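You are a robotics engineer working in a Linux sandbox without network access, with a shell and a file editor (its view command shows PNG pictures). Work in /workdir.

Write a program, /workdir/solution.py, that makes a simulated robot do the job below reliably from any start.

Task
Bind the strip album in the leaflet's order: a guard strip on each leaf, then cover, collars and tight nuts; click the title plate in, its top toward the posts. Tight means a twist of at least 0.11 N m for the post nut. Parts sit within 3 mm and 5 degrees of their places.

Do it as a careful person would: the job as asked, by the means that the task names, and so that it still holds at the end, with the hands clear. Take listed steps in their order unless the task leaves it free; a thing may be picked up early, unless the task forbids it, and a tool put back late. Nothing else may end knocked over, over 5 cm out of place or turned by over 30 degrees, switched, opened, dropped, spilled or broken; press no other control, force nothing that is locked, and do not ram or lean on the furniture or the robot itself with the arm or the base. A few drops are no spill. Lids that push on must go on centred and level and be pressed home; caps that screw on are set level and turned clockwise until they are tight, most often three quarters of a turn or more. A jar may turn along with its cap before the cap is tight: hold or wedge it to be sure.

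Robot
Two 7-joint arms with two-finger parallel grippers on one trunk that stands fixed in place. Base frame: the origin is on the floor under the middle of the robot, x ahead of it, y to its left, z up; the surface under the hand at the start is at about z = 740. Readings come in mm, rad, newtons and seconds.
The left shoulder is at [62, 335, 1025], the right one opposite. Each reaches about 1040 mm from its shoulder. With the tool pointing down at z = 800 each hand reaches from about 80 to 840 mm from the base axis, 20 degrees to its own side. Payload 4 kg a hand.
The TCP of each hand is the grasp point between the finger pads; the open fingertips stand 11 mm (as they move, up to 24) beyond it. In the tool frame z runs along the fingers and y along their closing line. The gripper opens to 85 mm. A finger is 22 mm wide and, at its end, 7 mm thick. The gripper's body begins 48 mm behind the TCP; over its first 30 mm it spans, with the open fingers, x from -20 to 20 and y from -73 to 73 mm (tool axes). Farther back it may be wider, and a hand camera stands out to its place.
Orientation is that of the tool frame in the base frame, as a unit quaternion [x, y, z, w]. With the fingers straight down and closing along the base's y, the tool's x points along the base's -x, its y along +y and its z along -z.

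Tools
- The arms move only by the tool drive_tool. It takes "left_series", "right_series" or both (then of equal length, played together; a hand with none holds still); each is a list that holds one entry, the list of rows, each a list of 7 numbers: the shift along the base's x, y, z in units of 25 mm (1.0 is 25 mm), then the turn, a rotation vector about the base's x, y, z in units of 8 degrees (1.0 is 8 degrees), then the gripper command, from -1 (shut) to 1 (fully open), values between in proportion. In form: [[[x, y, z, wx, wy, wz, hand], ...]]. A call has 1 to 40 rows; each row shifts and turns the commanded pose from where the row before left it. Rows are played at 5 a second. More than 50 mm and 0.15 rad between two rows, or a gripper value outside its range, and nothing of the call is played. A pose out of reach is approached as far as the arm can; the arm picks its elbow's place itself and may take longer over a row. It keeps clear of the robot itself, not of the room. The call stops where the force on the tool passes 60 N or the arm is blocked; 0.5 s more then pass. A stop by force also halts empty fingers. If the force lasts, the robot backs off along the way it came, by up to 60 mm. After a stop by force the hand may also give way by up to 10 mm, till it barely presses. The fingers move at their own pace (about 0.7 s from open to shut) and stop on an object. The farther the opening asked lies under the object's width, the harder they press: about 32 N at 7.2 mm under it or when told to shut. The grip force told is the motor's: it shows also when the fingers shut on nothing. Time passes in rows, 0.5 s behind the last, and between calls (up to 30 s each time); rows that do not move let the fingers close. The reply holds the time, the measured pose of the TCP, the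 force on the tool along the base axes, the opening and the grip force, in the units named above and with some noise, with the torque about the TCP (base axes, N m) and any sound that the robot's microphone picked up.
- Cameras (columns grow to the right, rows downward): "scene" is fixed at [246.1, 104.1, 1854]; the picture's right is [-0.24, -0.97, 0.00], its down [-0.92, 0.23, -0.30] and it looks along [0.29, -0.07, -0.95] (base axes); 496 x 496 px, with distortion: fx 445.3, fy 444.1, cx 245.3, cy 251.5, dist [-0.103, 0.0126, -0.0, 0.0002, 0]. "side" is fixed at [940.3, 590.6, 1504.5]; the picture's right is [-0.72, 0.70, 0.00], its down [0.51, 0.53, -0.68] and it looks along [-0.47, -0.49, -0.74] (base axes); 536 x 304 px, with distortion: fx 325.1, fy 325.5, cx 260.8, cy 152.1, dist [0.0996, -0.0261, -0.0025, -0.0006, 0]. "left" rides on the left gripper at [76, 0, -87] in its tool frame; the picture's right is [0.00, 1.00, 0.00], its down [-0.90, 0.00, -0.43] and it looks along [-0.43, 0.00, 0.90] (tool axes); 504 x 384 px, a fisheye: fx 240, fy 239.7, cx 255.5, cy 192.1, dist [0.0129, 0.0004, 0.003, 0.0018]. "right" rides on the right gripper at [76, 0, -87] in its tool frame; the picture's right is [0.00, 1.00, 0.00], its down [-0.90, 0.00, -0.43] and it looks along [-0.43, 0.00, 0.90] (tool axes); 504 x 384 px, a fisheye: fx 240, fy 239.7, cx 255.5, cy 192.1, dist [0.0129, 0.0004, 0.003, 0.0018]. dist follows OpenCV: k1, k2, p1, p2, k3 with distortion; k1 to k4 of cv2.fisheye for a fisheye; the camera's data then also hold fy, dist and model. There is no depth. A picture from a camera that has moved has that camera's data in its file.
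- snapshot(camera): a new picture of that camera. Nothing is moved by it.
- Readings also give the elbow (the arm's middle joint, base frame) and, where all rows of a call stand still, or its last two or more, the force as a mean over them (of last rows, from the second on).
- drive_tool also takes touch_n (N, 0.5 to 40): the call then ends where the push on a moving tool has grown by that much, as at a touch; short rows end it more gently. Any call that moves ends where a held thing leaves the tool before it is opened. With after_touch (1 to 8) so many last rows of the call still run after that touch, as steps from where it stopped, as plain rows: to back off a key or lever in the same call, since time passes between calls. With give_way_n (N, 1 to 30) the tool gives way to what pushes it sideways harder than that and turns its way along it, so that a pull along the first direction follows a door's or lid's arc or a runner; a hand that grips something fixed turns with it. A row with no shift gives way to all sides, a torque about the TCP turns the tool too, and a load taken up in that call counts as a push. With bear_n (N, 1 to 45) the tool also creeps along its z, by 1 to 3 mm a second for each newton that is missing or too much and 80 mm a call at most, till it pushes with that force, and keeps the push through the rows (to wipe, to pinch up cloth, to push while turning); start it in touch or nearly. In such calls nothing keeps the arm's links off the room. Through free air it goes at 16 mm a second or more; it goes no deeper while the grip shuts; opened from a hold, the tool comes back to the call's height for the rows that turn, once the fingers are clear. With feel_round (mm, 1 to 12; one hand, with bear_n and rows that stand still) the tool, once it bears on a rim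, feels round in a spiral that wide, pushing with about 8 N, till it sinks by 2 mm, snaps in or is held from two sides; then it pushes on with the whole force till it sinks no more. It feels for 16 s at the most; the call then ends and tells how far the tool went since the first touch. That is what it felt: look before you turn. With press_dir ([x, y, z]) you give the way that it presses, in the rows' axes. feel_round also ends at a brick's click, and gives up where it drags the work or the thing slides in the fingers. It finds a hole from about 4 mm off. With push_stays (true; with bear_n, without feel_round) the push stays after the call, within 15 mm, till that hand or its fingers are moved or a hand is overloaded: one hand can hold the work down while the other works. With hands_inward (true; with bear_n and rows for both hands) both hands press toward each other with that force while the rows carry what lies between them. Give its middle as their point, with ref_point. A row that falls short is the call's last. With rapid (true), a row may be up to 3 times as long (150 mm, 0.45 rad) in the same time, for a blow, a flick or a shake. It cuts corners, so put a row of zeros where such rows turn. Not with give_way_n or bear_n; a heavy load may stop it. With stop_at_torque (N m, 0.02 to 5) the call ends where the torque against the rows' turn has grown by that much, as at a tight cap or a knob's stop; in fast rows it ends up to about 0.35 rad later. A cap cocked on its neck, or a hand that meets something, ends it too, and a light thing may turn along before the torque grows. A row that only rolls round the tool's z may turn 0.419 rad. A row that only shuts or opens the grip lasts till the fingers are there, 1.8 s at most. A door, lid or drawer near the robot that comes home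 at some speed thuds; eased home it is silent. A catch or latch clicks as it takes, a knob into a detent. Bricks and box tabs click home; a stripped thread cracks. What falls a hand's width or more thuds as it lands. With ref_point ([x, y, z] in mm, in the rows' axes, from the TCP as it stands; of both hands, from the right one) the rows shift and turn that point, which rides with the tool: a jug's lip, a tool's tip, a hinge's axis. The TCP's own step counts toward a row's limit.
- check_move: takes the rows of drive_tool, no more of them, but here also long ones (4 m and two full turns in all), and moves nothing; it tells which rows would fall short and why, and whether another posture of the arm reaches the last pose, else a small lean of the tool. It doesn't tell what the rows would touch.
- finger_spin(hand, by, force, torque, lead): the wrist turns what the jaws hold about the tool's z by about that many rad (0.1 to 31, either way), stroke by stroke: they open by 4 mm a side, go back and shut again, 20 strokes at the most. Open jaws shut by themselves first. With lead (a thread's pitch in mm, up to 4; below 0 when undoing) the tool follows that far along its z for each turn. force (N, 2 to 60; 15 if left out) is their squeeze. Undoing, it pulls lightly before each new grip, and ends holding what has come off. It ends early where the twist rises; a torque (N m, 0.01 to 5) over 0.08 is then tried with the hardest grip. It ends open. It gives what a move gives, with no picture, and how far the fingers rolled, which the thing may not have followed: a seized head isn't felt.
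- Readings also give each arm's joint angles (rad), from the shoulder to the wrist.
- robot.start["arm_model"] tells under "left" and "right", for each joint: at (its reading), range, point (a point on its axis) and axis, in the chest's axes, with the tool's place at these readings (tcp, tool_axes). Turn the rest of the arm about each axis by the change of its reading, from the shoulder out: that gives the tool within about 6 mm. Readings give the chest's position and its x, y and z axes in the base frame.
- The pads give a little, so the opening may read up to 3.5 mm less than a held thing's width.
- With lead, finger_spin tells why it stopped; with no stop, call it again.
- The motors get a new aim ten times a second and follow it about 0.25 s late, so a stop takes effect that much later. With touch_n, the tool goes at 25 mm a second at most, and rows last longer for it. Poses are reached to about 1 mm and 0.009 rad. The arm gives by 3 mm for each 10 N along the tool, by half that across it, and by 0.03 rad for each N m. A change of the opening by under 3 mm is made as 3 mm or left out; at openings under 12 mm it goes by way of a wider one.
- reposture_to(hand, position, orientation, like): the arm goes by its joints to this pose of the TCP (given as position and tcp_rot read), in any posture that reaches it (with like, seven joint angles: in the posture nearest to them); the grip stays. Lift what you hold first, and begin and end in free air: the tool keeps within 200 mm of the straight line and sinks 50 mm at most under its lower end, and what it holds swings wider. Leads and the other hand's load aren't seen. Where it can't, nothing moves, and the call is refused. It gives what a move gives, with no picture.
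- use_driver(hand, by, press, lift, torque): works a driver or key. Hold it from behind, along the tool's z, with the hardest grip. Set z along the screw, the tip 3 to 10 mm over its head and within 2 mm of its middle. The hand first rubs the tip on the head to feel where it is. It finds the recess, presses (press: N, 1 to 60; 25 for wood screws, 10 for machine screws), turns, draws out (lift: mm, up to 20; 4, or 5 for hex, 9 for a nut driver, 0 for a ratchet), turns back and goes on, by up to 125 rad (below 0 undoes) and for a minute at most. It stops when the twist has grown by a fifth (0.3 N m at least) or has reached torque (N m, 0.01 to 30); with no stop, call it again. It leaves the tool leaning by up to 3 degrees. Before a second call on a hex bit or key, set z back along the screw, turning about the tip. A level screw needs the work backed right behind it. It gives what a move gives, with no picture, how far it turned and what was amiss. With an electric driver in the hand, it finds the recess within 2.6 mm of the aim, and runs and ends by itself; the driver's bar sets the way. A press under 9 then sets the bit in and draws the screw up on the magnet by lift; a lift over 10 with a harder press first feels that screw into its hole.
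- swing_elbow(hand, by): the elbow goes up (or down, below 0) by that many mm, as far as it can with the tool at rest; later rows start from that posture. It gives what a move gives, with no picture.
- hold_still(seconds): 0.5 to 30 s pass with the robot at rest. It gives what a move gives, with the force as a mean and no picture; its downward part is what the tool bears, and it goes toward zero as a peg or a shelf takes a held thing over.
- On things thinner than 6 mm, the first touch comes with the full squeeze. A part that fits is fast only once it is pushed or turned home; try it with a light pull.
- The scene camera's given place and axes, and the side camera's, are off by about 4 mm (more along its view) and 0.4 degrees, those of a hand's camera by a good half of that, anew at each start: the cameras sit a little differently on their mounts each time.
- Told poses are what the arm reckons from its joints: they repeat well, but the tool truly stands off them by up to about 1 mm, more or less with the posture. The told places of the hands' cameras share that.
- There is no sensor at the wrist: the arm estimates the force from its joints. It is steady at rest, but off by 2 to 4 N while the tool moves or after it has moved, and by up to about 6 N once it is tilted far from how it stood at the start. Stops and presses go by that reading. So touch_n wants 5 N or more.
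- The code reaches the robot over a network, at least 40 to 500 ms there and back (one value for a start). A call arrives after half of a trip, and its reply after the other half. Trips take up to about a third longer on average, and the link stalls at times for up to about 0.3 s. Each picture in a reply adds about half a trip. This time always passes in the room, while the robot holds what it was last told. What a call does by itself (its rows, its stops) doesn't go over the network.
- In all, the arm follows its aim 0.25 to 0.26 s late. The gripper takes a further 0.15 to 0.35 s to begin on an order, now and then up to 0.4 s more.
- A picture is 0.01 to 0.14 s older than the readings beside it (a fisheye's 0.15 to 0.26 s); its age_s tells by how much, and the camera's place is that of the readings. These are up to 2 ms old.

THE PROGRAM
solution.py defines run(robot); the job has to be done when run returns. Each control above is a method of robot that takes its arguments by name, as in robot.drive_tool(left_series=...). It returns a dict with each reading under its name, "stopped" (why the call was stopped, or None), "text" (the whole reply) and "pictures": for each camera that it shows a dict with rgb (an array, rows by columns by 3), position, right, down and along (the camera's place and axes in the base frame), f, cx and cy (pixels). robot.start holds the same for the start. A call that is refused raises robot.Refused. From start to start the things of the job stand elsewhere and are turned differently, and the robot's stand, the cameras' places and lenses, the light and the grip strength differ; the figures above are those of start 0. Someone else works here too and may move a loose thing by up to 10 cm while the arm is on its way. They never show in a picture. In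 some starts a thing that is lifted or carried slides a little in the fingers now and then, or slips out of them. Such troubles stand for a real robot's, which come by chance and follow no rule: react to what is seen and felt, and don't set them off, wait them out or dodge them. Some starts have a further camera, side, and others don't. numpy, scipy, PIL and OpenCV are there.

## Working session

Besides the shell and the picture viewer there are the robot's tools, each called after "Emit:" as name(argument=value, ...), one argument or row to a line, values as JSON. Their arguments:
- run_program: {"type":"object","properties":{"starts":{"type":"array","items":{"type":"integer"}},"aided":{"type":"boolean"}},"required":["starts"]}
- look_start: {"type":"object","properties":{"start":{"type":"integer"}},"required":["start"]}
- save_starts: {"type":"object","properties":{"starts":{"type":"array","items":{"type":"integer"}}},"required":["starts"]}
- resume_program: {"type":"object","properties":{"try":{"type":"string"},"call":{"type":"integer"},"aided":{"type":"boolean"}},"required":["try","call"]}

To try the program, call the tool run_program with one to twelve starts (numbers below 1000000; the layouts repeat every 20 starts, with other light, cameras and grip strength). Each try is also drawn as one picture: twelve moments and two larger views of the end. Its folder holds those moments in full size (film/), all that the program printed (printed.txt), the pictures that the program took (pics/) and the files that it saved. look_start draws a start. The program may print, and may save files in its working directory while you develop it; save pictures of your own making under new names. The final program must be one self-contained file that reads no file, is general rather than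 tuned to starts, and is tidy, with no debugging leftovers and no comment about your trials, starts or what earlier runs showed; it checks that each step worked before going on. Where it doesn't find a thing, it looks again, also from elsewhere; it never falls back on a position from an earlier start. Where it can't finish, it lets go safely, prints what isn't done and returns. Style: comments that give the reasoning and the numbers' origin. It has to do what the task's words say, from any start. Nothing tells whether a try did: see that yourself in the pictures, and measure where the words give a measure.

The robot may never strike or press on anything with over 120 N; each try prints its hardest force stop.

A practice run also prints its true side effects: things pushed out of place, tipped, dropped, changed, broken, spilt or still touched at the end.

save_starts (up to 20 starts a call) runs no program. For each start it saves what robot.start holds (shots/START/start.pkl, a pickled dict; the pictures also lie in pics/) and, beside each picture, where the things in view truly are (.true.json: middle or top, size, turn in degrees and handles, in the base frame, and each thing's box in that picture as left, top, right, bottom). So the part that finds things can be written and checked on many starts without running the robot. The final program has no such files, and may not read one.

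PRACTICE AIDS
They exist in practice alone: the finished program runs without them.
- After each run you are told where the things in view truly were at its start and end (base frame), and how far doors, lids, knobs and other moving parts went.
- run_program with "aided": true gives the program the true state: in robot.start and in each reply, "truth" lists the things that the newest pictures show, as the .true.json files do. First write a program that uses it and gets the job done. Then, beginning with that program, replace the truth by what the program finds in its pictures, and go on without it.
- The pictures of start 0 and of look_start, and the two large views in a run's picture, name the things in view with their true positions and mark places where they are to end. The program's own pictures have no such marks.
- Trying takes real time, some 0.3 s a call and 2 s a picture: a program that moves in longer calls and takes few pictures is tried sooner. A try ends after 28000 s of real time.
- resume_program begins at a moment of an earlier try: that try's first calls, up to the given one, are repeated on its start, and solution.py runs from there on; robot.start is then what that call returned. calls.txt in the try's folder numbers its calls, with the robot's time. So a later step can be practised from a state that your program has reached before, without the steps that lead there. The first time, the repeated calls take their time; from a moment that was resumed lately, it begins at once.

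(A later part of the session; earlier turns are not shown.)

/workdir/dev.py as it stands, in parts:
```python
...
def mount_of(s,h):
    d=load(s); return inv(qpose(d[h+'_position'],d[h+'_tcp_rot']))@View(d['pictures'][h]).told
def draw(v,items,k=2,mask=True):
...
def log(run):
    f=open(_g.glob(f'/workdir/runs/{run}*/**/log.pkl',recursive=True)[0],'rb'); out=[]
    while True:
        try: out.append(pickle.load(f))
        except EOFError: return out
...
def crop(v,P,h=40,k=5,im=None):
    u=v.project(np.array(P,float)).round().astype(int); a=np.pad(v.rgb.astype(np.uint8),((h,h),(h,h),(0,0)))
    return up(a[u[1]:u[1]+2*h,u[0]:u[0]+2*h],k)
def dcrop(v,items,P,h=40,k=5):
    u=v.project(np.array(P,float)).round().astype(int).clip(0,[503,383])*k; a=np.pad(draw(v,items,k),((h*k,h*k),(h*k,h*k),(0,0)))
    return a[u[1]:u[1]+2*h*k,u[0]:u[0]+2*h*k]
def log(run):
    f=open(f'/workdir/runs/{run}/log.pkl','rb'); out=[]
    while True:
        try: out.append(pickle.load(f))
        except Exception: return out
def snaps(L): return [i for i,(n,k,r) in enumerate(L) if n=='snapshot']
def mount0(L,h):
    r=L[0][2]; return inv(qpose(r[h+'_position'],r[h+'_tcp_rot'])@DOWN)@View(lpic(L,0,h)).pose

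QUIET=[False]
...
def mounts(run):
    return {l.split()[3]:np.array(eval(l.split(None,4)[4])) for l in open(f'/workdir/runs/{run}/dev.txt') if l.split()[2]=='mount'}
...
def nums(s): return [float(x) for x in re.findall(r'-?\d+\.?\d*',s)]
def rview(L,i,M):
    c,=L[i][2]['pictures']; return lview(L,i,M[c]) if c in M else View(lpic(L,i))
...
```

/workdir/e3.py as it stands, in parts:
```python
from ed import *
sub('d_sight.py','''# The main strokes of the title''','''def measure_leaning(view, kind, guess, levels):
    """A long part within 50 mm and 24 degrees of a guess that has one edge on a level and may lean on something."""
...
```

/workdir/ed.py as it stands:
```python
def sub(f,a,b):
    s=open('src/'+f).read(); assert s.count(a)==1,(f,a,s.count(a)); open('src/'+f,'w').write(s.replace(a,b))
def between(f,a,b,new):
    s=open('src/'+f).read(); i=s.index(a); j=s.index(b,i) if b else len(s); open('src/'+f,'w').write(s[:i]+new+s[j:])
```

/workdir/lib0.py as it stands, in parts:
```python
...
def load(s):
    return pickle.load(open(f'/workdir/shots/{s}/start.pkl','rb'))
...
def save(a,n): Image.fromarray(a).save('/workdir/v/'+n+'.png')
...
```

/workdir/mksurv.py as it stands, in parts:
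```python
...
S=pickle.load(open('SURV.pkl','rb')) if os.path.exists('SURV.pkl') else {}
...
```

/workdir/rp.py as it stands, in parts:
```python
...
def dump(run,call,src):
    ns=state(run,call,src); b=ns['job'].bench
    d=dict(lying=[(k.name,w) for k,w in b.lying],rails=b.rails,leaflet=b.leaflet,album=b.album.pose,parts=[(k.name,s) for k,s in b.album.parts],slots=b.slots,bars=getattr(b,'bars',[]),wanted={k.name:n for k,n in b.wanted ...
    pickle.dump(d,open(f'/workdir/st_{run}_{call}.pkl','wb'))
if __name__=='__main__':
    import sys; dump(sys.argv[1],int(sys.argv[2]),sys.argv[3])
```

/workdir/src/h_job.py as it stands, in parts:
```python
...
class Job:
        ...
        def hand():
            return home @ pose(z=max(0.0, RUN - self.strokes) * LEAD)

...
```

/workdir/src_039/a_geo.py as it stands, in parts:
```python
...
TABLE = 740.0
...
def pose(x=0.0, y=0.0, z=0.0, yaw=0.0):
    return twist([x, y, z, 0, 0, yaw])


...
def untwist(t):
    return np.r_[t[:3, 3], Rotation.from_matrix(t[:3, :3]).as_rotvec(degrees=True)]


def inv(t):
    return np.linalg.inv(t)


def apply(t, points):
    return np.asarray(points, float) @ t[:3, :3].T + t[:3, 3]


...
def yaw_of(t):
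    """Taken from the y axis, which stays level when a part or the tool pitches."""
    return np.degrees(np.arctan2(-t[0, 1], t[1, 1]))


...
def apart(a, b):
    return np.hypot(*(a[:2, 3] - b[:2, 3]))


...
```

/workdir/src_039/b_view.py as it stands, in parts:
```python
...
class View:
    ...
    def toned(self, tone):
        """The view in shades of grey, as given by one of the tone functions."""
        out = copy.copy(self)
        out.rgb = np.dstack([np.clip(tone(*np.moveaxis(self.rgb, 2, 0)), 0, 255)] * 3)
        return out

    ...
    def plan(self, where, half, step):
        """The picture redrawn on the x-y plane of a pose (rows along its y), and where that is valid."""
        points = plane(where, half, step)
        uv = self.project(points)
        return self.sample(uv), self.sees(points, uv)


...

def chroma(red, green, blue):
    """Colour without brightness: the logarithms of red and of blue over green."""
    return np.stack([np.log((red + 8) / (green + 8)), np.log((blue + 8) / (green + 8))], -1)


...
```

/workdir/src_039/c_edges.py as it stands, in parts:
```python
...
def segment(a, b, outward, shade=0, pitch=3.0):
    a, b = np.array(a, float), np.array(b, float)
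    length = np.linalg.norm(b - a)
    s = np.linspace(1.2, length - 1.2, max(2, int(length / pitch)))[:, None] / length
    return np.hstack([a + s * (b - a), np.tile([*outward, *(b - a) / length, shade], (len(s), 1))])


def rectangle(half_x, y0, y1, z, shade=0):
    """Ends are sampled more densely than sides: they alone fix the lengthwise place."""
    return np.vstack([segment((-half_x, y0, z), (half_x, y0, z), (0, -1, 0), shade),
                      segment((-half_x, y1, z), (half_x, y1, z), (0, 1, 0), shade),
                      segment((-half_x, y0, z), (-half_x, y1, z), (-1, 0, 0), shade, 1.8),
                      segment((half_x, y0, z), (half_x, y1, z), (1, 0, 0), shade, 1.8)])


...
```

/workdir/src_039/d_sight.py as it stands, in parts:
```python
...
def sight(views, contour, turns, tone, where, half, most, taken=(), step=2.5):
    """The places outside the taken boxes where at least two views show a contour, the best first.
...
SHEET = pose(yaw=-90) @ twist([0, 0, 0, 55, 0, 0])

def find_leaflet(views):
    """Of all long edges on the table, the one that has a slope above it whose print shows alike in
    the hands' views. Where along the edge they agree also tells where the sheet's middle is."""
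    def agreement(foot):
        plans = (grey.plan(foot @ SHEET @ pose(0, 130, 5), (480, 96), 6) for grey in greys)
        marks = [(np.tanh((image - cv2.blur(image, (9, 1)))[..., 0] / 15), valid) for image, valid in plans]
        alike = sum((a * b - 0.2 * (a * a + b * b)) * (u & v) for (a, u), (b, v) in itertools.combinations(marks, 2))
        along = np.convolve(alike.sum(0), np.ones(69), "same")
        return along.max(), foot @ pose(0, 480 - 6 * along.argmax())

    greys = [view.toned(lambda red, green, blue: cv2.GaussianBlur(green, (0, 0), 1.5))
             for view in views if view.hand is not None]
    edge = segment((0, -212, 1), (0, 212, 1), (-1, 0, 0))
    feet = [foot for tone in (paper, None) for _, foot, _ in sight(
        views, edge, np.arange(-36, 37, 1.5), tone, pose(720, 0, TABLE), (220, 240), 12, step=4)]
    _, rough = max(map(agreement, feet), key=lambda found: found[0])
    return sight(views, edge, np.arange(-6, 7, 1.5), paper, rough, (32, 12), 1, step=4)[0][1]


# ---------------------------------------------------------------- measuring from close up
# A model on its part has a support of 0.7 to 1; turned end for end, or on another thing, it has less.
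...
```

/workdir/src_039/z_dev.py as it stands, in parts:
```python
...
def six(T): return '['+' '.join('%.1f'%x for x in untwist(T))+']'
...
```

View /workdir/runs/039_start231/film.png

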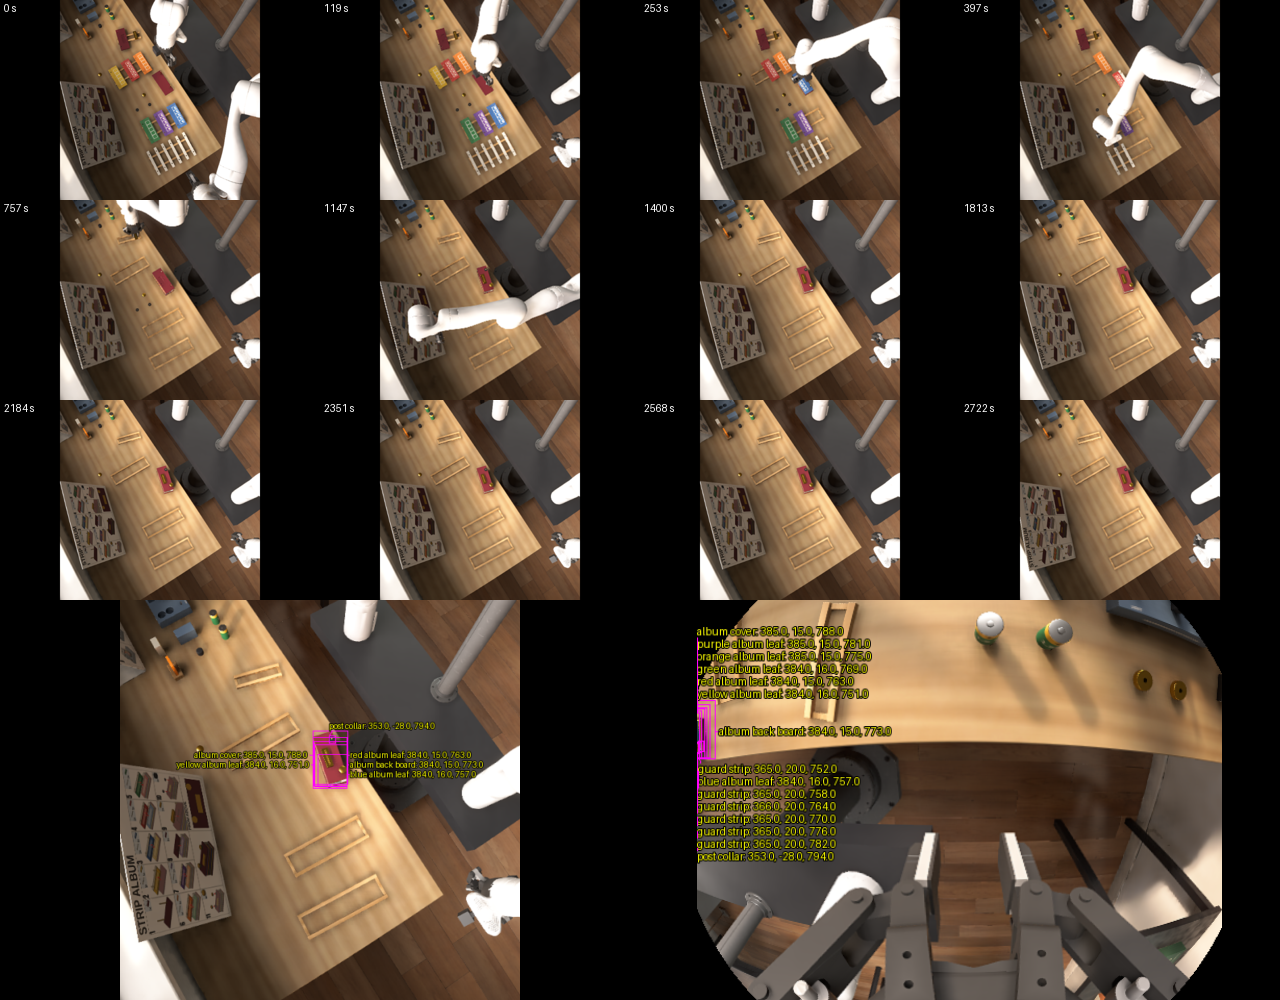

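```bash
cd /workdir && grep -H " leaflet " runs/0[0-9][0-9]_start*/dev.txt | awk '{split($1,a,"[_/:]"); s=substr(a[3],6); print s%20, a[2], s, $4,$5,$7}' | sort -n | awk '{if($1!=p){printf "\n%s:",$1; p=$1}; printf " %s%s %s %s]",$3,$4,$5,$6}' | cut -c1-420; ls shots | tr '\n' ' '; ls *.py | tr '\n' ' '
```

```text
 0[1.47, 1.36, ] 0[736.0 -28.0 y4.5] 40[734.4 -25.0 y3.0] 0[736.7 -42.7 y4.5] 0[736.7 -42.7 y4.5] 200[729.6 -29.3 y3.0] 220[736.3 -37.6 y4.5]
1: 1[1.82, 1.6, ] 1[752.0 -28.0 y3.0] 1[753.5 -33.1 y3.0] 201[746.0 -45.6 y3.0] 61[751.0 -33.4 y3.0] 221[747.7 -34.0 y3.0]
2: 2[1.78, 1.6, ] 2[740.0 -36.0 y-10.5] 122[751.8 -13.7 y-10.5] 42[756.2 -32.4 y-10.5] 202[748.5 -39.9 y-10.5] 222[752.1 -26.7 y-10.5]
3: 3[1.96, 1.74, ] 3[592.0 20.0 y-4.5] 123[591.5 18.0 y-4.5] 43[592.5 30.0 y-4.5] 3[593.1 26.0 y-4.5] 3[592.5 18.0 y-4.5] 203[594.4 19.4 y-4.5]
4: 4[1.67, 1.6, ] 4[704.0 48.0 y15.0] 4[710.8 18.5 y15.0] 4[716.8 -1.0 y13.5] 204[705.8 12.6 y15.0] 64[703.0 14.8 y13.5]
5: 5[1.87, 1.75, ] 5[636.0 12.0 y-9.0] 45[635.4 11.8 y-9.0] 205[639.3 14.8 y-9.0]
6: 6[1.68, 1.5, ] 6[804.0 24.0 y-15.0] 6[804.0 30.6 y-15.0] 6[804.0 30.6 y-15.0] 206[802.1 40.2 y-13.5] 66[808.3 40.6 y-15.0]
7: 7[1.76, 1.67, ] 7[680.0 -4.0 y15.0] 7[683.8 -19.5 y15.0] 207[675.4 -12.4 y15.0] 67[678.8 -15.7 y15.0]
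8: 8[1.86, 1.57, ] 8[768.0 32.0 y3.0] 148[768.1 26.0 y3.0] 48[772.6 40.4 y3.0] 208[772.0 46.0 y3.0]
9: 129[685.9 164.7 y7.5] 49[695.6 119.4 y9.0] 9[686.6 174.6 y7.5] 9[694.8 125.7 y7.5] 209[691.4 141.4 y7.5]
10: 10[1.81, 1.68, ] 10[644.0 -36.0 y-3.0] 10[642.9 -38.1 y-3.0] 10[642.9 -38.2 y-3.0] 210[636.1 -38.0 y-3.0]
11: 171[756.9 70.2 y-13.5] 51[757.9 67.3 y-12.0] 211[758.3 59.9 y-12.0] 71[754.8 62.9 y-13.5] 231[717.8 -106.8 y-10.5]
12: 12[1.64, 0.96, ] 12[824.0 60.0 y-0.0] 172[824.0 52.0 y-0.0] 172[824.0 60.0 y-0.0] 52[831.9 53.6 y0.0] 72[832.0 54.0 y-0.0] 212[836.0 56.0 y-0.0]
13: 133[768.0 -55.6 y3.0] 53[774.9 -39.5 y3.0] 13[774.8 -41.5 y3.0] 13[774.9 -43.5 y3.0] 73[775.0 -49.6 y3.0] 213[779.8 -43.0 y3.0]
14: 14[699.1 -63.2 y6.0] 14[699.1 -63.2 y6.0] 14[700.2 -77.2 y6.0] 74[692.0 -60.0 y6.0] 214[691.7 -37.5 y6.0]
15: 15[1.8, 1.61, ] 15[816.0 44.0 y-3.0] 55[821.6 41.3 y-3.0] 75[820.3 37.4 y-3.0] 215[819.0 27.8 y-3.0]
16: 116[744.1 -62.0 y-1.5] 116[746.9 -58.2 y-1.5] 56[755.1 -68.3 y-1.5] 76[744.0 -91.6 y-1.5] 216[747.0 -64.2 y-1.5]
17: 17[769.7 -45.3 y-9.0] 17[770.4 -41.3 y-9.0] 77[774.7 -41.2 y-9.0] 217[774.3 -47.1 y-9.0]
18: 18[1.69, 1.53, ] 18[684.0 -48.0 y-1.5] 18[682.9 -76.0 y-1.5] 18[682.1 -89.9 y-1.5] 78[679.1 -96.2 y-1.5] 218[676.6 -76.0 y-1.5]
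19: 19[681.7 -0.1 y-9.0] 59[689.2 50.2 y-9.0] 219[690.8 16.8 y-9.0]
0 1 10 100 101 102 103 104 105 106 107 108 109 11 110 111 112 113 114 115 116 117 118 119 12 120 121 122 123 124 125 126 127 128 129 13 130 131 132 133 134 135 136 137 138 139 14 140 141 142 143 144 145 146 147 148 149 15 150 151 152 153 154 155 156 157 158 159 16 160 161 162 163 164 165 166 167 168 169 17 170 171 172 173 174 175 176 177 178 179 18 19 2 3 4 5 6 7 8 9 base0.py cr.py dev.py e1.py e2.py e3.py e4.py ed.py ends.py lg.py lib0.py meas.py mksurv.py probe.py q.py q2.py rp.py sh.py solution.py st.py t1.py t10.py t11.py t12.py t13.py t14.py t15.py t16.py t17.py t18.py t19.py t2.py t20.py t21.py t22.py t23.py t24.py t25.py t26.py t27.py t28.py t29.py t3.py t30.py t31.py t32.py t33.py t34.py t35.py t36.py t4.py t40.py t41.py t42.py t43.py t44.py t45.py t46.py t5.py t50.py t51.py t52.py t53.py t54.py t55.py t6.py t7.py t8.py t9.py t_lean.py x1.py x2.py x3.py x4.py x5.py x6.py x7.py xd.py xn.py xr.py 
```

```bash
cd /workdir && cat > t_leaf.py <<'E'
from dev import *
import sys
QUIET[0]=True
def sviews(run,k=0):
    L=log(run); S=snaps(L); M={h:mount0(L,h) for h in ('left','right')}
    sc=[i for i in S if 'scene' in L[i][2]['pictures']]; j=S.index(sc[k])
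    if k: M.update(mounts(run))
    return [rview(L,i,M) for i in S[j-6:j+1]]
if __name__=='__main__':
    V=sviews('039_start231')
    foot=pose(757,66,740,-12.7)
    rows=[]
    for v in V:
        im,ok=v.plan(foot@SHEET@pose(0,130,5),(480,190),2); im[~ok]*=0.3; rows.append(im[::-1].astype(np.uint8))
    rows.append(rows[0]*0); rows.append(rows[0]*0)
    save(np.vstack([np.hstack(rows[i:i+3]) for i in (0,3,6)]),'a')
E
python t_leaf.py
```

```text
(no output)
```

View /workdir/v/a.png

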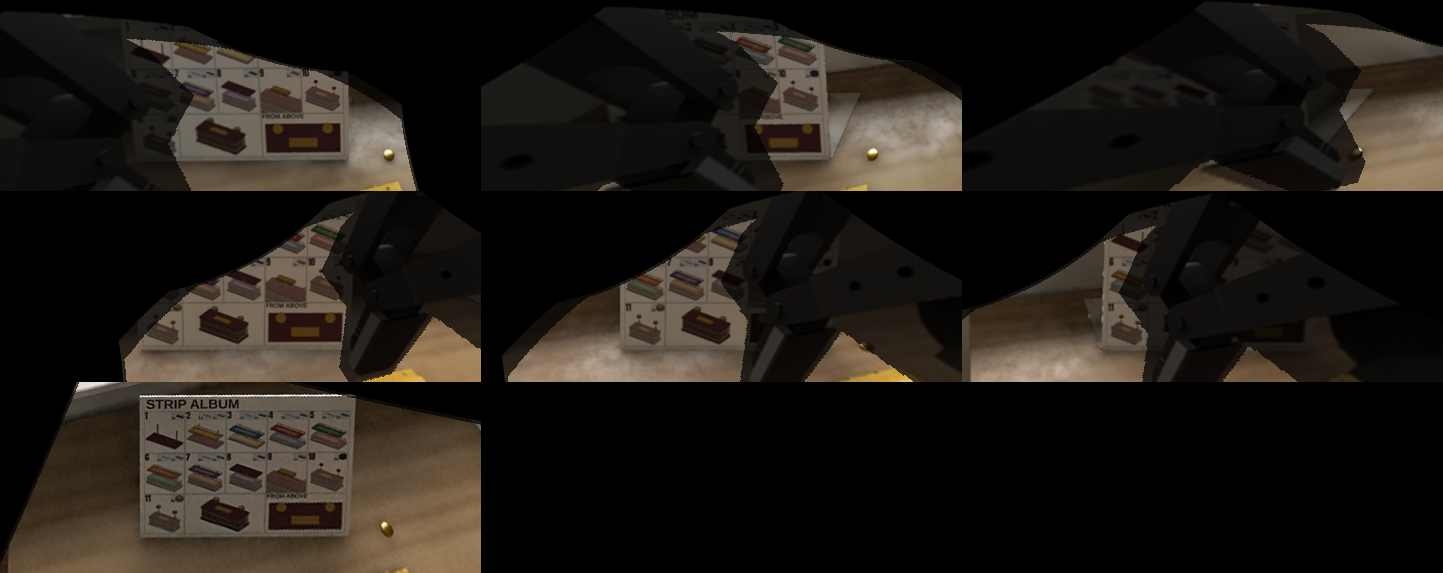

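```bash
cd /workdir && cat > t_leaf2.py <<'E'
from t_leaf import *
import glob,os
out={}
for r in sorted(glob.glob('runs/0*_start*')):
    run=os.path.basename(r)
    if not os.path.exists(r+'/dev.txt') or int(run[:3])<12: continue
    l=[x for x in open(r+'/dev.txt') if x.split()[2:3]==['leaflet'] and ' t0.0' in x]
    if not l: continue
    L=log(run); S=snaps(L); sc=[i for i in S if 'scene' in L[i][2]['pictures']]
    if not sc or S.index(sc[0])!=6: print('skip',run); continue
    out[run]=(L[:sc[0]+1],nums(l[0].split('[')[1])[:4])
pickle.dump(out,open('leafsets.pkl','wb')); print(len(out))
E
python t_leaf2.py; ls *.pkl | head -30; cat mksurv.py | head -20
```

```text
95
COL.pkl
FAR.pkl
LOAD.pkl
MT.pkl
NUT.pkl
PL.pkl
SURV.pkl
TAKEN.pkl
TR.pkl
found.pkl
leafsets.pkl
log.pkl
nutviews.pkl
nutviews2.pkl
par.pkl
plates.pkl
plates2.pkl
st_021_start14_127.pkl
st_021_start172_56.pkl
st_021_start17_257.pkl
st_021_start18_91.pkl
st_023_start6_43.pkl
st_036_start61_312.pkl
st_036_start64_47.pkl
from dev import *
import os
S=pickle.load(open('SURV.pkl','rb')) if os.path.exists('SURV.pkl') else {}
for run in sorted(os.listdir('runs')):
    if run[:3] not in sys.argv[1:]: continue
    L=log(run); sn=snaps(L); M={h:mount0(L,h) for h in ('left','right')}
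    k=[j for j,i in enumerate(sn) if 'scene' in L[i][2]['pictures']][0]
    V=[rview(L,i,M).__dict__ for i in sn[k-6:k+1]]
    for d in V: d['rgb']=d['rgb'].astype(np.uint8)
    S[run]=(V,L[0][2].get('truth'))
pickle.dump(S,open('SURV.pkl','wb'))
```

```bash
cd /workdir && cat > t_leaf3.py <<'E'
from dev import *
D=pickle.load(open('leafsets.pkl','rb'))
def views(run):
    L=D[run][0]; M={h:mount0(L,h) for h in ('left','right')}; return [rview(L,i,M) for i in snaps(L)]
if __name__=='__main__':
    seen={}
    for run in D: seen[int(run.split('start')[1])%20]=run
    rows=[]
    for k in sorted(seen):
        run=seen[k]; V=views(run); foot=pose(*D[run][1])
        ims=[v.plan(foot@SHEET@pose(0,100,5),(260,130),1.5) for v in V]
        acc=sum(im*ok[...,None] for im,ok in ims[:6])/np.maximum(1,sum(ok*1 for im,ok in ims[:6]))[...,None]
        rows.append(acc[::-1].astype(np.uint8))
    save(np.vstack([np.hstack(rows[i:i+4]) for i in range(0,20,4)]),'a')
E
python t_leaf3.py
```

```text
(no output)
```

View /workdir/v/a.png

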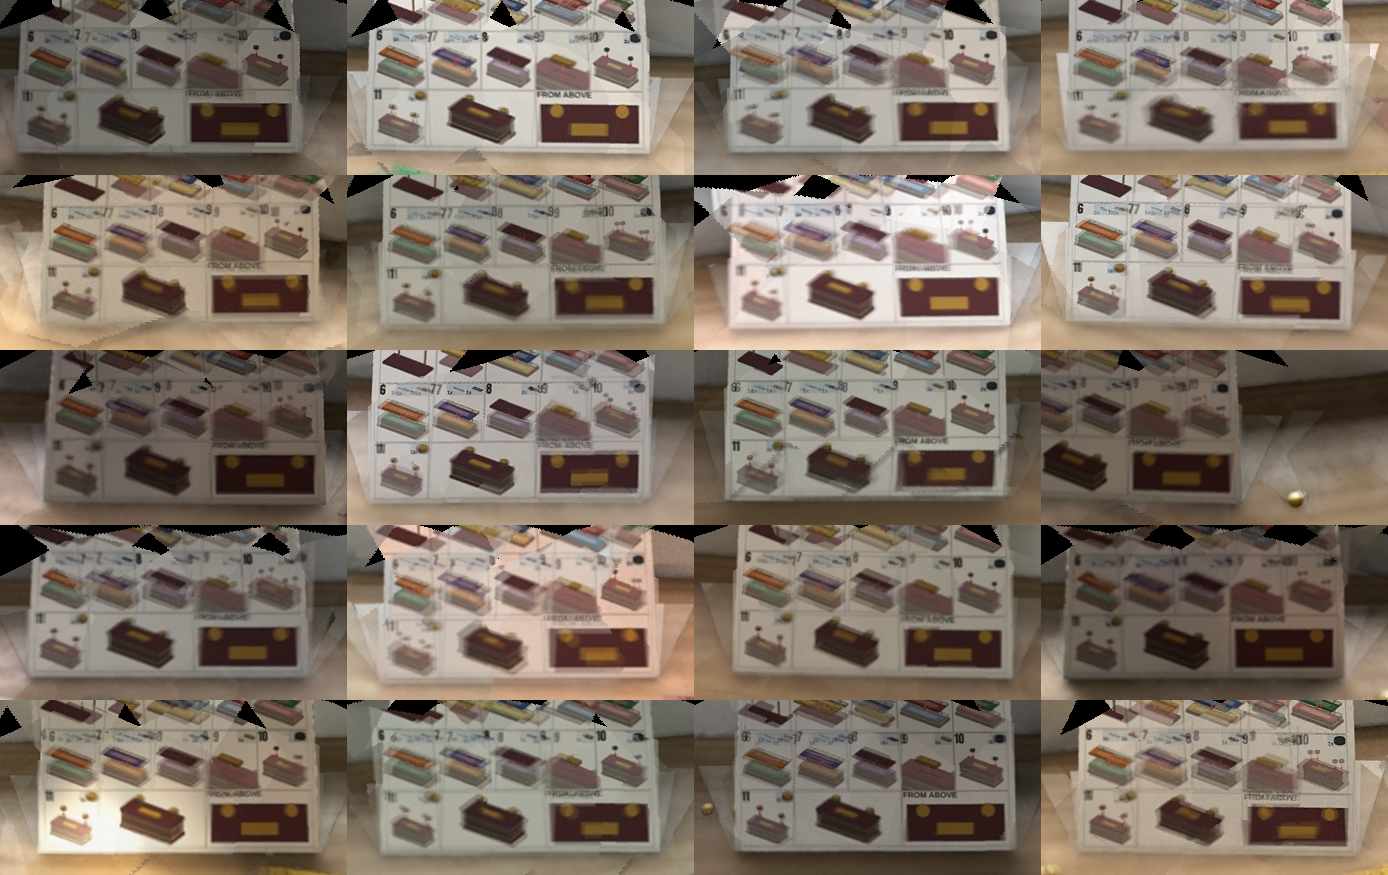

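```bash
cd /workdir && cat > t_leaf4.py <<'E'
from t_leaf3 import *
from multiprocessing import Pool
QUIET[0]=True
def one(run):
    views_=views(run)
    def agreement(foot):
        plans = (grey.plan(foot @ SHEET @ pose(0, 130, 5), (480, 96), 6) for grey in greys)
        marks = [(np.tanh((image - cv2.blur(image, (9, 1)))[..., 0] / 15), valid) for image, valid in plans]
        alike = sum((a * b - 0.2 * (a * a + b * b)) * (u & v) for (a, u), (b, v) in itertools.combinations(marks, 2))
        along = np.convolve(alike.sum(0), np.ones(69), "same")
        return along.max(), foot @ pose(0, 480 - 6 * along.argmax())
    greys = [view.toned(lambda red, green, blue: cv2.GaussianBlur(green, (0, 0), 1.5)) for view in views_ if view.hand is not None]
    edge = segment((0, -212, 1), (0, 212, 1), (-1, 0, 0))
    feet = [foot for tone in (paper, None) for _, foot, _ in sight(views_, edge, np.arange(-36, 37, 1.5), tone, pose(720, 0, TABLE), (220, 240), 12, step=4)]
    A=list(map(agreement,feet))
    res=[]
    dark=lambda r,g,b: 330-60*np.log(g+8)
    for f in feet:
        s,found,_=sight(views_,rectangle(75,-30,30,0),[0],dark,f@SHEET@pose(118,46,5),(400,20),1,step=4)[0]
        res.append((s,f@pose(0,apply(inv(f),found[:3,3])[1]+118)))
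    return run,feet,A,res
with Pool(2) as p: R=p.map(one,list(D),1)
pickle.dump(R,open('leafres.pkl','wb'))
E
time OMP_NUM_THREADS=1 python t_leaf4.py; cat > t_leaf5.py <<'E'
from t_leaf3 import *
R=pickle.load(open('leafres.pkl','rb'))
lay=lambda r:int(r.split('start')[1])%20
ref={k:pose(*np.median([D[r][1] for r in D if lay(r)==k],0)) for k in range(20)}
rows=[]
for run,feet,A,res in R:
    T=ref[lay(run)]; good=np.array([abs((inv(f)@T)[0,3])<25 and abs(yaw_of(f)-yaw_of(T))<5 for f in feet])
    near=np.array([apart(f@pose(0,-118),T@pose(0,-118))<70 for s,f in res])
    a=np.array([x[0] for x in A]); s=np.array([x[0] for x in res]); i=a.argmax()
    rows.append((lay(run),run,good.sum(),round(a[good].max(initial=0)),round(a[~good].max()),round(s[i],2),round(s[near].max(initial=0),2),round(s[~near].max(initial=0),2),six(inv(T)@res[i][1])))
for r in sorted(rows): print(*r)
E
python t_leaf5.py | awk '{print $1,$2,$3,$4,$5,$6,$7,$8,$9,$10,$14}' | column -c 200
```

```text
real	3m52.077s
user	7m3.572s
sys	0m4.127s
bash: column: command not found
```

```bash
cd /workdir && python t_leaf5.py | awk '{print $1,substr($2,10),$3,$4,$5,$6,$7,$8,$9,$10,$14}' | paste - - -
```

```text
0 0 7 685 204 0.74 0.85 0.34 [-9.7 10.3 -1.5]	0 40 8 526 12 0.71 0.87 0.4 [-20.9 15.1 -1.5]	0 0 9 708 184 0.77 0.82 0.34 [-8.7 10.5 1.5]
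0 0 9 701 162 0.77 0.82 0.35 [-8.7 10.5 1.5]	0 200 9 664 239 0.69 0.85 0.4 [-18.0 14.9 -1.5]	0 220 9 425 38 0.79 0.89 0.4 [-7.7 14.1 -1.5]
1 1 8 818 51 0.73 0.83 0.41 [-7.0 13.8 -1.5]	1 1 8 707 199 0.7 0.84 0.42 [-13.4 14.1 0.0]	1 201 7 581 143 0.7 0.85 0.41 [-13.6 14.0 0.0]
1 61 8 631 216 0.76 0.86 0.47 [-12.0 14.0 0.0]	1 221 7 770 133 0.83 0.85 0.47 [-3.3 13.6 0.0]	2 2 6 299 56 0.76 0.84 0.39 [-10.9 2.3 0.0]
2 122 5 583 134 0.67 0.86 0.46 [-11.9 -1.4 -1.5]	2 42 6 391 2 0.76 0.84 0.4 [-3.7 0.8 0.0]	2 202 7 546 23 0.66 0.85 0.39 [-13.9 -2.0 0.0]
2 222 5 760 24 0.75 0.85 0.41 [-12.7 -0.4 0.0]	3 3 9 849 3 0.62 0.72 0.31 [-0.2 8.3 0.0]	3 123 12 990 0 0.65 0.66 0.37 [-0.8 8.2 0.0]
3 43 10 1206 3 0.66 0.8 0.48 [-0.8 8.2 0.0]	3 3 9 948 3 0.64 0.73 0.32 [0.1 8.3 0.0]	3 3 8 919 3 0.63 0.73 0.33 [0.1 8.3 0.0]
3 203 11 1136 227 0.56 0.69 0.34 [-6.1 7.9 0.0]	4 4 7 298 151 0.75 0.87 0.46 [-2.5 -10.2 0.0]	4 4 10 259 135 0.78 0.84 0.46 [-2.2 -9.7 0.0]
4 4 9 291 136 0.75 0.88 0.46 [-1.2 -7.9 -1.5]	4 204 7 349 115 0.66 0.8 0.39 [-8.6 -3.9 -1.5]	4 64 5 347 70 0.66 0.85 0.46 [-3.0 -9.2 -1.5]
5 5 9 497 57 0.64 0.7 0.34 [0.0 -4.0 -0.0]	5 45 11 499 107 0.67 0.78 0.42 [3.4 -2.2 -0.0]	5 205 8 474 134 0.63 0.73 0.34 [-5.2 -4.7 -0.0]
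6 6 8 637 269 0.76 0.84 0.6 [-7.0 -0.1 1.5]	6 6 7 625 255 0.76 0.85 0.6 [-7.9 -0.2 1.5]	6 6 7 625 255 0.76 0.85 0.6 [-7.9 -0.2 1.5]
6 206 7 754 310 0.83 0.86 0.6 [-4.1 0.8 1.5]	6 66 10 858 65 0.76 0.85 0.56 [-10.2 2.5 1.5]	7 7 13 535 0 0.73 0.8 0.42 [-4.0 6.2 -1.5]
7 7 12 580 1 0.72 0.8 0.39 [-4.8 5.8 -1.5]	7 207 11 443 89 0.58 0.75 0.41 [-11.1 9.1 -3.0]	7 67 8 419 47 0.7 0.75 0.47 [-0.9 2.6 -1.5]
8 8 9 708 123 0.8 0.89 0.57 [-2.3 -12.1 0.0]	8 148 7 776 266 0.82 0.86 0.58 [-2.5 -12.1 0.0]	8 48 9 607 102 0.72 0.88 0.61 [-13.6 -11.5 -1.5]
8 208 7 388 118 0.75 0.89 0.43 [-6.7 -11.9 -3.0]	9 129 3 306 170 0.78 0.8 0.44 [-2.4 11.8 -0.0]	9 49 9 406 0 0.81 0.86 0.45 [-4.7 15.4 3.0]
9 9 11 378 12 0.55 0.8 0.41 [-9.2 20.0 -3.0]	9 9 11 321 10 0.72 0.81 0.41 [-1.8 18.1 -1.5]	9 209 7 379 54 0.81 0.84 0.43 [-0.0 14.0 -0.0]
10 10 6 405 117 0.66 0.73 0.37 [0.4 -1.9 -0.0]	10 10 7 552 1 0.69 0.73 0.37 [-4.0 -2.2 1.5]	10 10 6 409 0 0.65 0.73 0.37 [-7.9 -2.4 1.5]
10 210 8 488 0 0.58 0.68 0.38 [-6.8 1.7 -0.0]	11 171 6 671 261 0.63 0.77 0.45 [-14.0 -8.5 -1.5]	11 51 9 460 67 0.72 0.82 0.4 [-15.5 -9.9 1.5]
11 211 9 385 2 0.62 0.77 0.39 [-18.0 -12.7 0.0]	11 71 8 650 2 0.69 0.88 0.42 [-10.0 -8.5 0.0]	11 231 7 176 164 0.59 0.79 0.46 [-5.6 -3.4 -4.5]
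12 12 7 726 171 0.79 0.87 0.4 [-4.0 9.0 0.0]	12 172 6 721 166 0.73 0.86 0.56 [-16.0 9.0 0.0]	12 172 8 829 148 0.79 0.86 0.41 [-4.0 5.0 0.0]
12 52 8 675 206 0.7 0.86 0.45 [-11.6 13.0 -1.5]	12 72 8 601 395 0.82 0.87 0.38 [4.0 9.0 0.0]	12 212 8 678 6 0.76 0.88 0.58 [-8.0 5.0 0.0]
13 133 7 542 198 0.68 0.76 0.57 [-15.5 -4.0 0.0]	13 53 5 579 26 0.75 0.78 0.56 [-7.8 -4.3 0.0]	13 13 7 571 3 0.72 0.81 0.59 [-8.0 -4.3 0.0]
13 13 6 541 153 0.72 0.8 0.6 [-8.0 -4.3 0.0]	13 73 9 582 213 0.76 0.84 0.58 [-8.2 -4.4 0.0]	13 213 8 564 91 0.73 0.8 0.55 [-15.1 -4.0 0.0]
14 14 9 692 123 0.77 0.84 0.4 [-8.0 12.0 0.0]	14 14 9 692 123 0.77 0.84 0.4 [-8.0 12.0 0.0]	14 14 9 655 76 0.76 0.84 0.4 [-8.4 12.0 0.0]
14 74 8 418 20 0.79 0.85 0.39 [-6.7 11.9 0.0]	14 214 8 404 69 0.67 0.86 0.4 [-13.0 12.5 -1.5]	15 15 9 725 0 0.8 0.85 0.54 [-3.9 0.5 -0.0]
15 55 11 797 342 0.77 0.88 0.59 [-10.2 0.1 -0.0]	15 75 10 618 0 0.78 0.88 0.6 [-11.2 0.1 -0.0]	15 215 7 527 54 0.75 0.82 0.56 [-8.1 4.4 -0.0]
16 116 6 692 158 0.79 0.81 0.47 [-2.9 -7.9 0.0]	16 116 7 727 263 0.75 0.81 0.46 [-8.2 -8.0 0.0]	16 56 5 520 113 0.71 0.78 0.58 [-3.7 -7.9 0.0]
16 76 6 357 144 0.65 0.79 0.51 [-11.4 -12.1 4.5]	16 216 8 748 245 0.69 0.75 0.59 [-7.9 -12.0 0.0]	17 17 9 668 6 0.65 0.8 0.48 [-10.4 -6.1 -1.5]
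17 17 10 665 7 0.63 0.79 0.48 [-10.4 -6.1 -1.5]	17 77 6 845 231 0.76 0.82 0.56 [-6.1 -5.5 -0.0]	17 217 7 648 342 0.74 0.8 0.52 [-5.4 -5.5 -0.0]
18 18 5 501 126 0.62 0.7 0.4 [-3.5 -16.1 3.0]	18 18 6 559 138 0.59 0.7 0.39 [-3.2 -12.0 0.0]	18 18 5 498 134 0.62 0.7 0.4 [-3.5 -16.1 3.0]
18 78 6 568 169 0.63 0.71 0.38 [-10.5 -16.3 0.0]	18 218 9 447 94 0.69 0.77 0.44 [-5.5 -16.2 0.0]	19 19 10 348 3 0.71 0.82 0.43 [-9.2 -10.1 3.0]
19 59 8 559 196 0.74 0.77 0.42 [-5.2 -5.0 -0.0]	19 219 10 337 3 0.6 0.86 0.43 [-6.8 -7.4 -3.0]	
```

```bash
cd /workdir && cat > t_leaf6.py <<'E'
from t_leaf3 import *
from multiprocessing import Pool
R=pickle.load(open('leafres.pkl','rb'))
lay=lambda r:int(r.split('start')[1])%20
ref={k:pose(*np.median([D[r][1] for r in D if lay(r)==k],0)) for k in range(20)}
edge = segment((0, -212, 1), (0, 212, 1), (-1, 0, 0))
def one(x):
    run,feet,A,res=x; T=ref[lay(run)]
    s,f=max(res,key=lambda r:r[0])
    bad=max([r[0] for r in res if abs((inv(T)@r[1])[0,3])>28 or abs(yaw_of(inv(T)@r[1]))>6]+[0])
    g=sight(views(run), edge, np.arange(-6, 7, 1.5), paper, f, (32, 4), 1, step=4)[0][1]
    return [s,bad,s-bad,*untwist(inv(T)@f)[[0,1,5]],*untwist(inv(T)@g)[[0,1,5]]]
with Pool(2) as p: X=np.array(p.map(one,R,1))
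print(X.min(0).round(2)); print(X.max(0).round(2)); print(np.sort(X[:,2])[:10].round(2))
E
OMP_NUM_THREADS=1 python t_leaf6.py
```

```text
[  0.66   0.34   0.03  -4.19 -21.15  -1.5   -9.14 -17.68  -1.5 ]
[ 0.89  0.83  0.48 26.59 21.38  4.5   8.05 22.27  1.5 ]
[0.03 0.08 0.08 0.1  0.11 0.13 0.13 0.15 0.16 0.16]
```

```bash
cd /workdir && cat > t_leaf7.py <<'E'
from t_leaf3 import *
from multiprocessing import Pool
R=pickle.load(open('leafres.pkl','rb'))
lay=lambda r:int(r.split('start')[1])%20
ref={k:pose(*np.median([D[r][1] for r in D if lay(r)==k],0)) for k in range(20)}
edge = segment((0, -212, 1), (0, 212, 1), (-1, 0, 0))
dark=lambda r,g,b: 330-60*np.log(g+8)
def one(x):
    run,feet,A,res0=x; T=ref[lay(run)]; V=views(run); out=[]
    for h in (4,8):
        res=[]
        for f,(s0,_) in zip(feet,res0):
            if s0<0.5: continue
            s,found,_=sight(V,rectangle(75,-30,30,0),[0],dark,f@SHEET@pose(118,46,5),(400,h),1,step=4)[0]
            res.append((s,f@pose(0,apply(inv(f),found[:3,3])[1]+118)))
        s,f=max(res,key=lambda r:r[0])
        bad=max([r[0] for r in res if abs((inv(T)@r[1])[0,3])>28 or abs(yaw_of(inv(T)@r[1]))>6 or abs((inv(T)@r[1])[1,3])>50]+[0])
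        g=sight(V, edge, np.arange(-6, 7, 1.5), paper, f, (32, 4), 1, step=4)[0][1]
        out.append([s,bad,s-bad,*untwist(inv(T)@f)[[0,1,5]],*untwist(inv(T)@g)[[0,1,5]]])
    return out
with Pool(2) as p: Y=np.array(p.map(one,R,1))
for X in Y.transpose(1,0,2): print(X.min(0).round(2)); print(X.max(0).round(2)); print(np.sort(X[:,2])[:10].round(2))
E
time OMP_NUM_THREADS=1 python t_leaf7.py
```

```text
[  0.63   0.     0.07  -9.22 -16.05  -3.    -9.43 -20.05  -1.5 ]
[ 0.89  0.76  0.85 14.12 18.27  3.    8.2  22.27  1.5 ]
[0.07 0.07 0.14 0.14 0.15 0.15 0.16 0.16 0.17 0.17]
[  0.63   0.     0.06  -9.22 -15.79  -1.5   -9.43 -12.05  -1.5 ]
[ 0.89  0.77  0.89 14.12 18.91  4.5   8.2  22.27  1.5 ]
[0.06 0.07 0.08 0.12 0.14 0.14 0.15 0.15 0.16 0.16]
real	0m50.549s
user	1m33.319s
sys	0m2.106s
```

```bash
cd /workdir && python - <<'E'
from ed import *
between('d_sight.py','def find_leaflet','# ---------------------------------------------------------------- measuring','''def find_leaflet(views):
    """Of all long edges on the table, the one with a slope above it that shows the leaflet's last drawing:
    the album from above, at full size, 118 mm right of the sheet's middle and 46 up."""
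    def by_drawing(foot):
        score, drawing, _ = sight(views, rectangle(75, -30, 30, 5), [0], dark, foot @ SHEET @ pose(118, 46), (400, 8), 1, step=4)[0]
        return score, foot @ pose(0, (inv(foot) @ drawing)[1, 3] + 118)

    edge = segment((0, -212, 1), (0, 212, 1), (-1, 0, 0))
    feet = [foot for tone in (paper, None) for _, foot, _ in sight(
        views, edge, np.arange(-36, 37, 1.5), tone, pose(720, 0, TABLE), (220, 240), 12, step=4)]
    _, rough = max(map(by_drawing, feet), key=lambda found: found[0])
    return sight(views, edge, np.arange(-6, 7, 1.5), paper, rough, (32, 4), 1, step=4)[0][1]


''')
sub('b_view.py','''def chroma(''','''def dark(red, green, blue):
    """By the logarithm, print stands out from its paper as much in shade as in the sun."""
    return 330 - 60 * np.log(green + 8)


def chroma(''')
E
cat > t_leaf8.py <<'E'
from t_leaf3 import *
from multiprocessing import Pool
lay=lambda r:int(r.split('start')[1])%20
ref={k:pose(*np.median([D[r][1] for r in D if lay(r)==k],0)) for k in range(20)}
def one(run): return untwist(inv(ref[lay(run)])@find_leaflet(views(run)))[[0,1,5]]
runs=[r for r in D if r[:3] in ('035','039')]
with Pool(2) as p: X=np.array(p.map(one,runs,1))
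print(X.min(0).round(2),X.max(0).round(2))
E
time OMP_NUM_THREADS=1 python t_leaf8.py; ./w.sh 039_start215 205 250 "track\|wriggle\| == \|untwisted" 150;  ./w.sh 039_start215 448 500 "track\|wriggle\| == \|untwisted\|quarter" 150
```

```text
[ -7.48 -11.93  -1.5 ] [ 8.05 14.91  1.5 ]
207  measure guard strip [639.4 49.5 770.7 y-88.8 t1.4] 0.93 150
207  plan right [532.5 -140.4 761.5 y-85.5 t0.0] [0.0 -5.5 11.5 0.0 0.0 -0.0] 0.7 77.0
210  measure orange leaf [536.2 -142.2 749.6 y-87.2 t0.6] 0.92 288
210  plan right [530.7 -142.4 761.3 y-87.2 t0.0] [-0.0 -5.5 11.5 0.0 0.0 0.0] -0.3 77.0
212  measure orange leaf [536.0 -142.2 749.7 y-87.2 t0.3] 0.95 285
212  agree [536.0 -142.1 749.9 y-87.2 t0.0] 0.2
212  plan right [530.5 -142.4 761.4 y-87.2 t0.0] [0.0 -5.5 11.5 0.0 0.0 0.0] -0.3 77.0
214  feel right [-0.1 0.2 0.3 -0.0 -0.2 0.1] False
215  grip right orange leaf 56.2 [-0.0 0.0 -12.1 0.0 0.0 0.0]
216  TROUBLE the orange leaf is not in the fingers
217  plan right [533.5 -20.2 761.5 y-88.2 t0.0] [-0.0 0.0 11.5 0.0 0.0 0.0] 1.8 66.0
219  measure orange leaf [556.4 -32.4 747.4 y-90.3 t6.4] 0.6 288
219  leaning orange leaf [556.8 -55.2 745.6 y-90.0 t5.3] 0.91 287
219  plan right [548.1 -55.2 768.3 y-90.0 t0.0] [2.1 -8.9 22.5 0.4 5.3 -0.0] -0.3 48.5
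221  measure orange leaf [557.1 -55.1 745.2 y-89.8 t5.4] 0.98 267
221  agree [557.1 -55.1 745.2 y-89.8 t5.4] 0.3
221  plan right [548.3 -55.1 768.0 y-89.8 t0.0] [2.1 -8.7 22.7 -0.1 5.4 0.0] -0.3 48.5
223  feel right [-0.3 0.5 1.3 0.2 0.1 0.0] False
224  grip right orange leaf 38.5 [1.3 8.7 -26.0 -0.1 -5.5 -0.0]
224  set down orange leaf [529.3 -141.9 776.0 y-85.5 t5.5]
225  TROUBLE the orange leaf is not in the fingers
226  plan right [532.1 -140.5 761.5 y-85.5 t0.0] [0.0 -5.5 11.5 0.0 0.0 0.0] -0.3 77.0
228  measure orange leaf [534.2 -140.8 750.8 y-70.5 t3.3] 0.22 290
228  leaning orange leaf [539.0 -139.3 749.2 y-65.3 t0.6] 0.9 289
228  plan right [534.0 -141.6 760.6 y-65.3 t0.0] [0.1 -5.5 11.4 -0.1 0.6 0.0] 1.7 77.0
230  measure orange leaf [538.5 -139.0 749.8 y-65.2 t0.1] 0.89 285
230  agree [538.5 -138.9 749.9 y-65.3 t0.0] 0.7
230  plan right [533.5 -141.2 761.4 y-65.3 t0.0] [0.0 -5.5 11.5 0.0 0.0 -0.0] 0.7 77.0
232  feel right [-0.1 1.0 1.6 0.4 -0.0 -0.1] False
234  TROUBLE the orange leaf is not in the fingers
235  plan right [533.2 -141.3 772.9 y-65.3 t0.0] [0.0 -8.8 22.9 0.0 0.0 -0.0] 9.7 48.5
238  measure orange leaf [540.5 -138.7 749.6 y-65.4 t0.2] 0.96 288
238  plan right [532.5 -142.4 772.7 y-65.4 t0.0] [0.0 -8.8 22.9 0.0 0.0 0.0] 9.7 48.5
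240  measure orange leaf [540.0 -138.6 750.0 y-65.6 t0.7] 0.98 269
240  agree [540.0 -138.6 750.0 y-65.5 t0.0] 0.5
240  plan right [532.0 -142.2 772.9 y-65.5 t0.0] [-0.0 -8.8 22.9 0.0 0.0 0.0] 9.7 48.5
242  feel right [0.3 0.3 0.3 -0.1 -0.1 0.1] False
243  grip right orange leaf 38.5 [-0.1 8.7 -24.6 0.0 0.0 0.0]
245  load [-0.2 0.1 -0.6 -0.0 -0.9 0.1] 0.88 38.5
245  measure guard strip [640.0 50.1 768.1 y-88.5 t0.0] 0.95 137
247  load [-0.3 -0.0 0.8 0.1 0.3 0.1] 0.8 38.5
250  load [0.2 -0.1 -0.2 -0.5 0.1 -0.2] 0.96 38.5
250  entered 59.7
448  measure cover [619.1 49.6 784.0 y-89.4 t0.0] 0.8 149
448  rise collar [-0.0 0.2 -0.1 0.0 0.0 0.0] 0.88
448  plan right [760.0 -242.5 764.6 y-165.0 t0.0] [0.0 0.0 24.6 -0.0 -0.0 -165.0] -1.2 31.0
451  measure nut [765.4 -239.8 740.0 y-0.0 t0.0] 0.88 40
451  plan right [765.4 -239.8 764.6 y-165.0 t0.0] [0.0 0.0 24.6 -0.0 -0.0 -165.0] -2.0 31.0
453  measure nut [765.8 -239.4 739.9 y-0.0 t0.0] 0.92 40
453  agree [765.8 -239.4 740.0 y-0.0 t0.0] 0.5
453  plan right [765.8 -239.4 764.6 y-165.0 t0.0] [0.0 0.0 24.6 -0.0 -0.0 -165.0] -1.9 31.0
455  feel right [0.3 0.0 -0.3 0.0 -0.0 0.1] False
456  grip right nut 20.9 [-0.2 -0.0 -24.6 0.0 0.0 0.0]
459  load [-0.1 -0.1 0.0 0.0 0.0 -0.0] 1.0 20.9
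459  measure cover [620.6 49.9 783.6 y-89.2 t0.0] 0.97 158
461  load [2.5 0.1 0.0 -0.0 -0.0 0.0] 1.0 20.9
461  TROUBLE the nut has shifted in the fingers
461  set down nut [724.1 -50.3 764.6 y-12.0 t0.0]
463  feel right [-0.6 0.6 0.2 0.1 0.0 0.0] False
464  plan right [723.3 -49.6 764.8 y-162.0 t0.0] [-0.0 0.0 24.6 -0.0 -0.2 -150.0] -0.2 31.0
466  measure nut [724.2 -49.4 740.2 y-12.0 t0.0] 0.95 40
466  plan right [724.2 -49.4 764.8 y-162.0 t0.0] [-0.0 0.0 24.6 -0.0 -0.0 -150.0] -1.2 31.0
468  measure nut [724.3 -49.5 740.2 y-12.0 t0.0] 0.92 40
468  agree [724.2 -49.6 740.0 y-12.0 t0.0] 0.1
468  plan right [724.2 -49.6 764.6 y-162.0 t0.0] [0.0 0.0 24.6 -0.0 -0.0 -150.0] -1.2 31.0
470  feel right [0.2 -0.4 -0.6 -0.0 -0.1 -0.1] False
471  grip right nut 20.9 [-0.3 -0.0 -25.2 0.0 0.0 0.0]
474  load [-0.5 -0.1 0.0 -0.0 -0.0 -0.0] 1.0 20.9
474  measure cover [621.0 50.3 783.7 y-88.8 t0.0] 0.97 156
476  load [2.4 0.1 0.0 -0.0 0.0 -0.0] 1.0 20.9
476  TROUBLE the nut has shifted in the fingers
476  set down nut [724.6 -50.4 765.2 y-12.1 t0.0]
478  feel right [-0.2 -0.2 0.4 0.2 0.1 0.0] False
479  plan right [723.6 -50.3 765.0 y-162.1 t0.0] [-0.1 0.1 24.6 0.1 -0.3 -150.0] -0.2 31.0
481  measure nut [725.3 -50.3 740.4 y-12.1 t0.0] 0.9 40
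481  plan right [725.3 -50.3 765.0 y-162.1 t0.0] [0.0 0.0 24.6 -0.0 -0.0 -150.0] -1.2 31.0
483  measure nut [724.8 -50.1 740.4 y-12.1 t0.0] 0.9 40
483  agree [724.6 -50.2 740.0 y-12.1 t0.0] 0.6
483  plan right [724.6 -50.2 764.6 y-162.1 t0.0] [-0.0 -0.0 24.6 -0.0 -0.0 -150.0] -1.2 31.0
485  feel right [0.4 0.1 -0.1 0.3 -0.1 -0.1] False
486  grip right nut 20.9 [-0.3 -0.0 -24.7 0.0 0.0 0.0]
489  load [-0.4 -0.1 0.0 0.0 -0.0 0.0] 0.92 20.9
489  measure cover [620.9 50.1 783.7 y-89.0 t0.0] 1.0 151
490  astray right [1. 0.9 0.9 0.2 0. 0.3]
492  load [0.8 0.0 -0.0 -0.0 0.0 -0.0] 1.0 20.9
494  feel right [0.1 -0.2 9.5 -0.2 -0.0 -0.2] True
real	0m55.282s
user	1m42.334s
sys	0m0.953s
```

```bash
cd /workdir && cat > t_a.py <<'E'
from dev import *
run='039_start215'; L=log(run); M=mounts(run); ims=[]
for i in (459,461,474,476,489,492):
    v=rview(L,i,M); T=v.hand@pose(-0.3,0,-24.7)
    P=apply(T,(0,0,5))
    ims.append(np.vstack([crop(v,P,36,3),dcrop(v,[(nut_edges,T)],P,36,3)]))
    r=L[i-1][2]; print(i,r['right_position'],r['right_force'])
save(np.hstack(ims),'a')
E
python t_a.py
```

```text
459 [609.2, -0.4, 842.4] [-1.3, 0.3, 0.2]
461 [640.4, 1.5, 835.9] [-1.0, 0.3, 0.9]
474 [610.5, 0.7, 842.8] [-0.6, 0.7, -0.1]
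476 [641.7, 1.0, 835.3] [-1.0, 1.1, 0.6]
489 [611.4, -0.9, 842.1] [-0.2, 1.0, 0.0]
492 [641.9, 0.9, 834.5] [-0.3, 1.1, 0.6]
```

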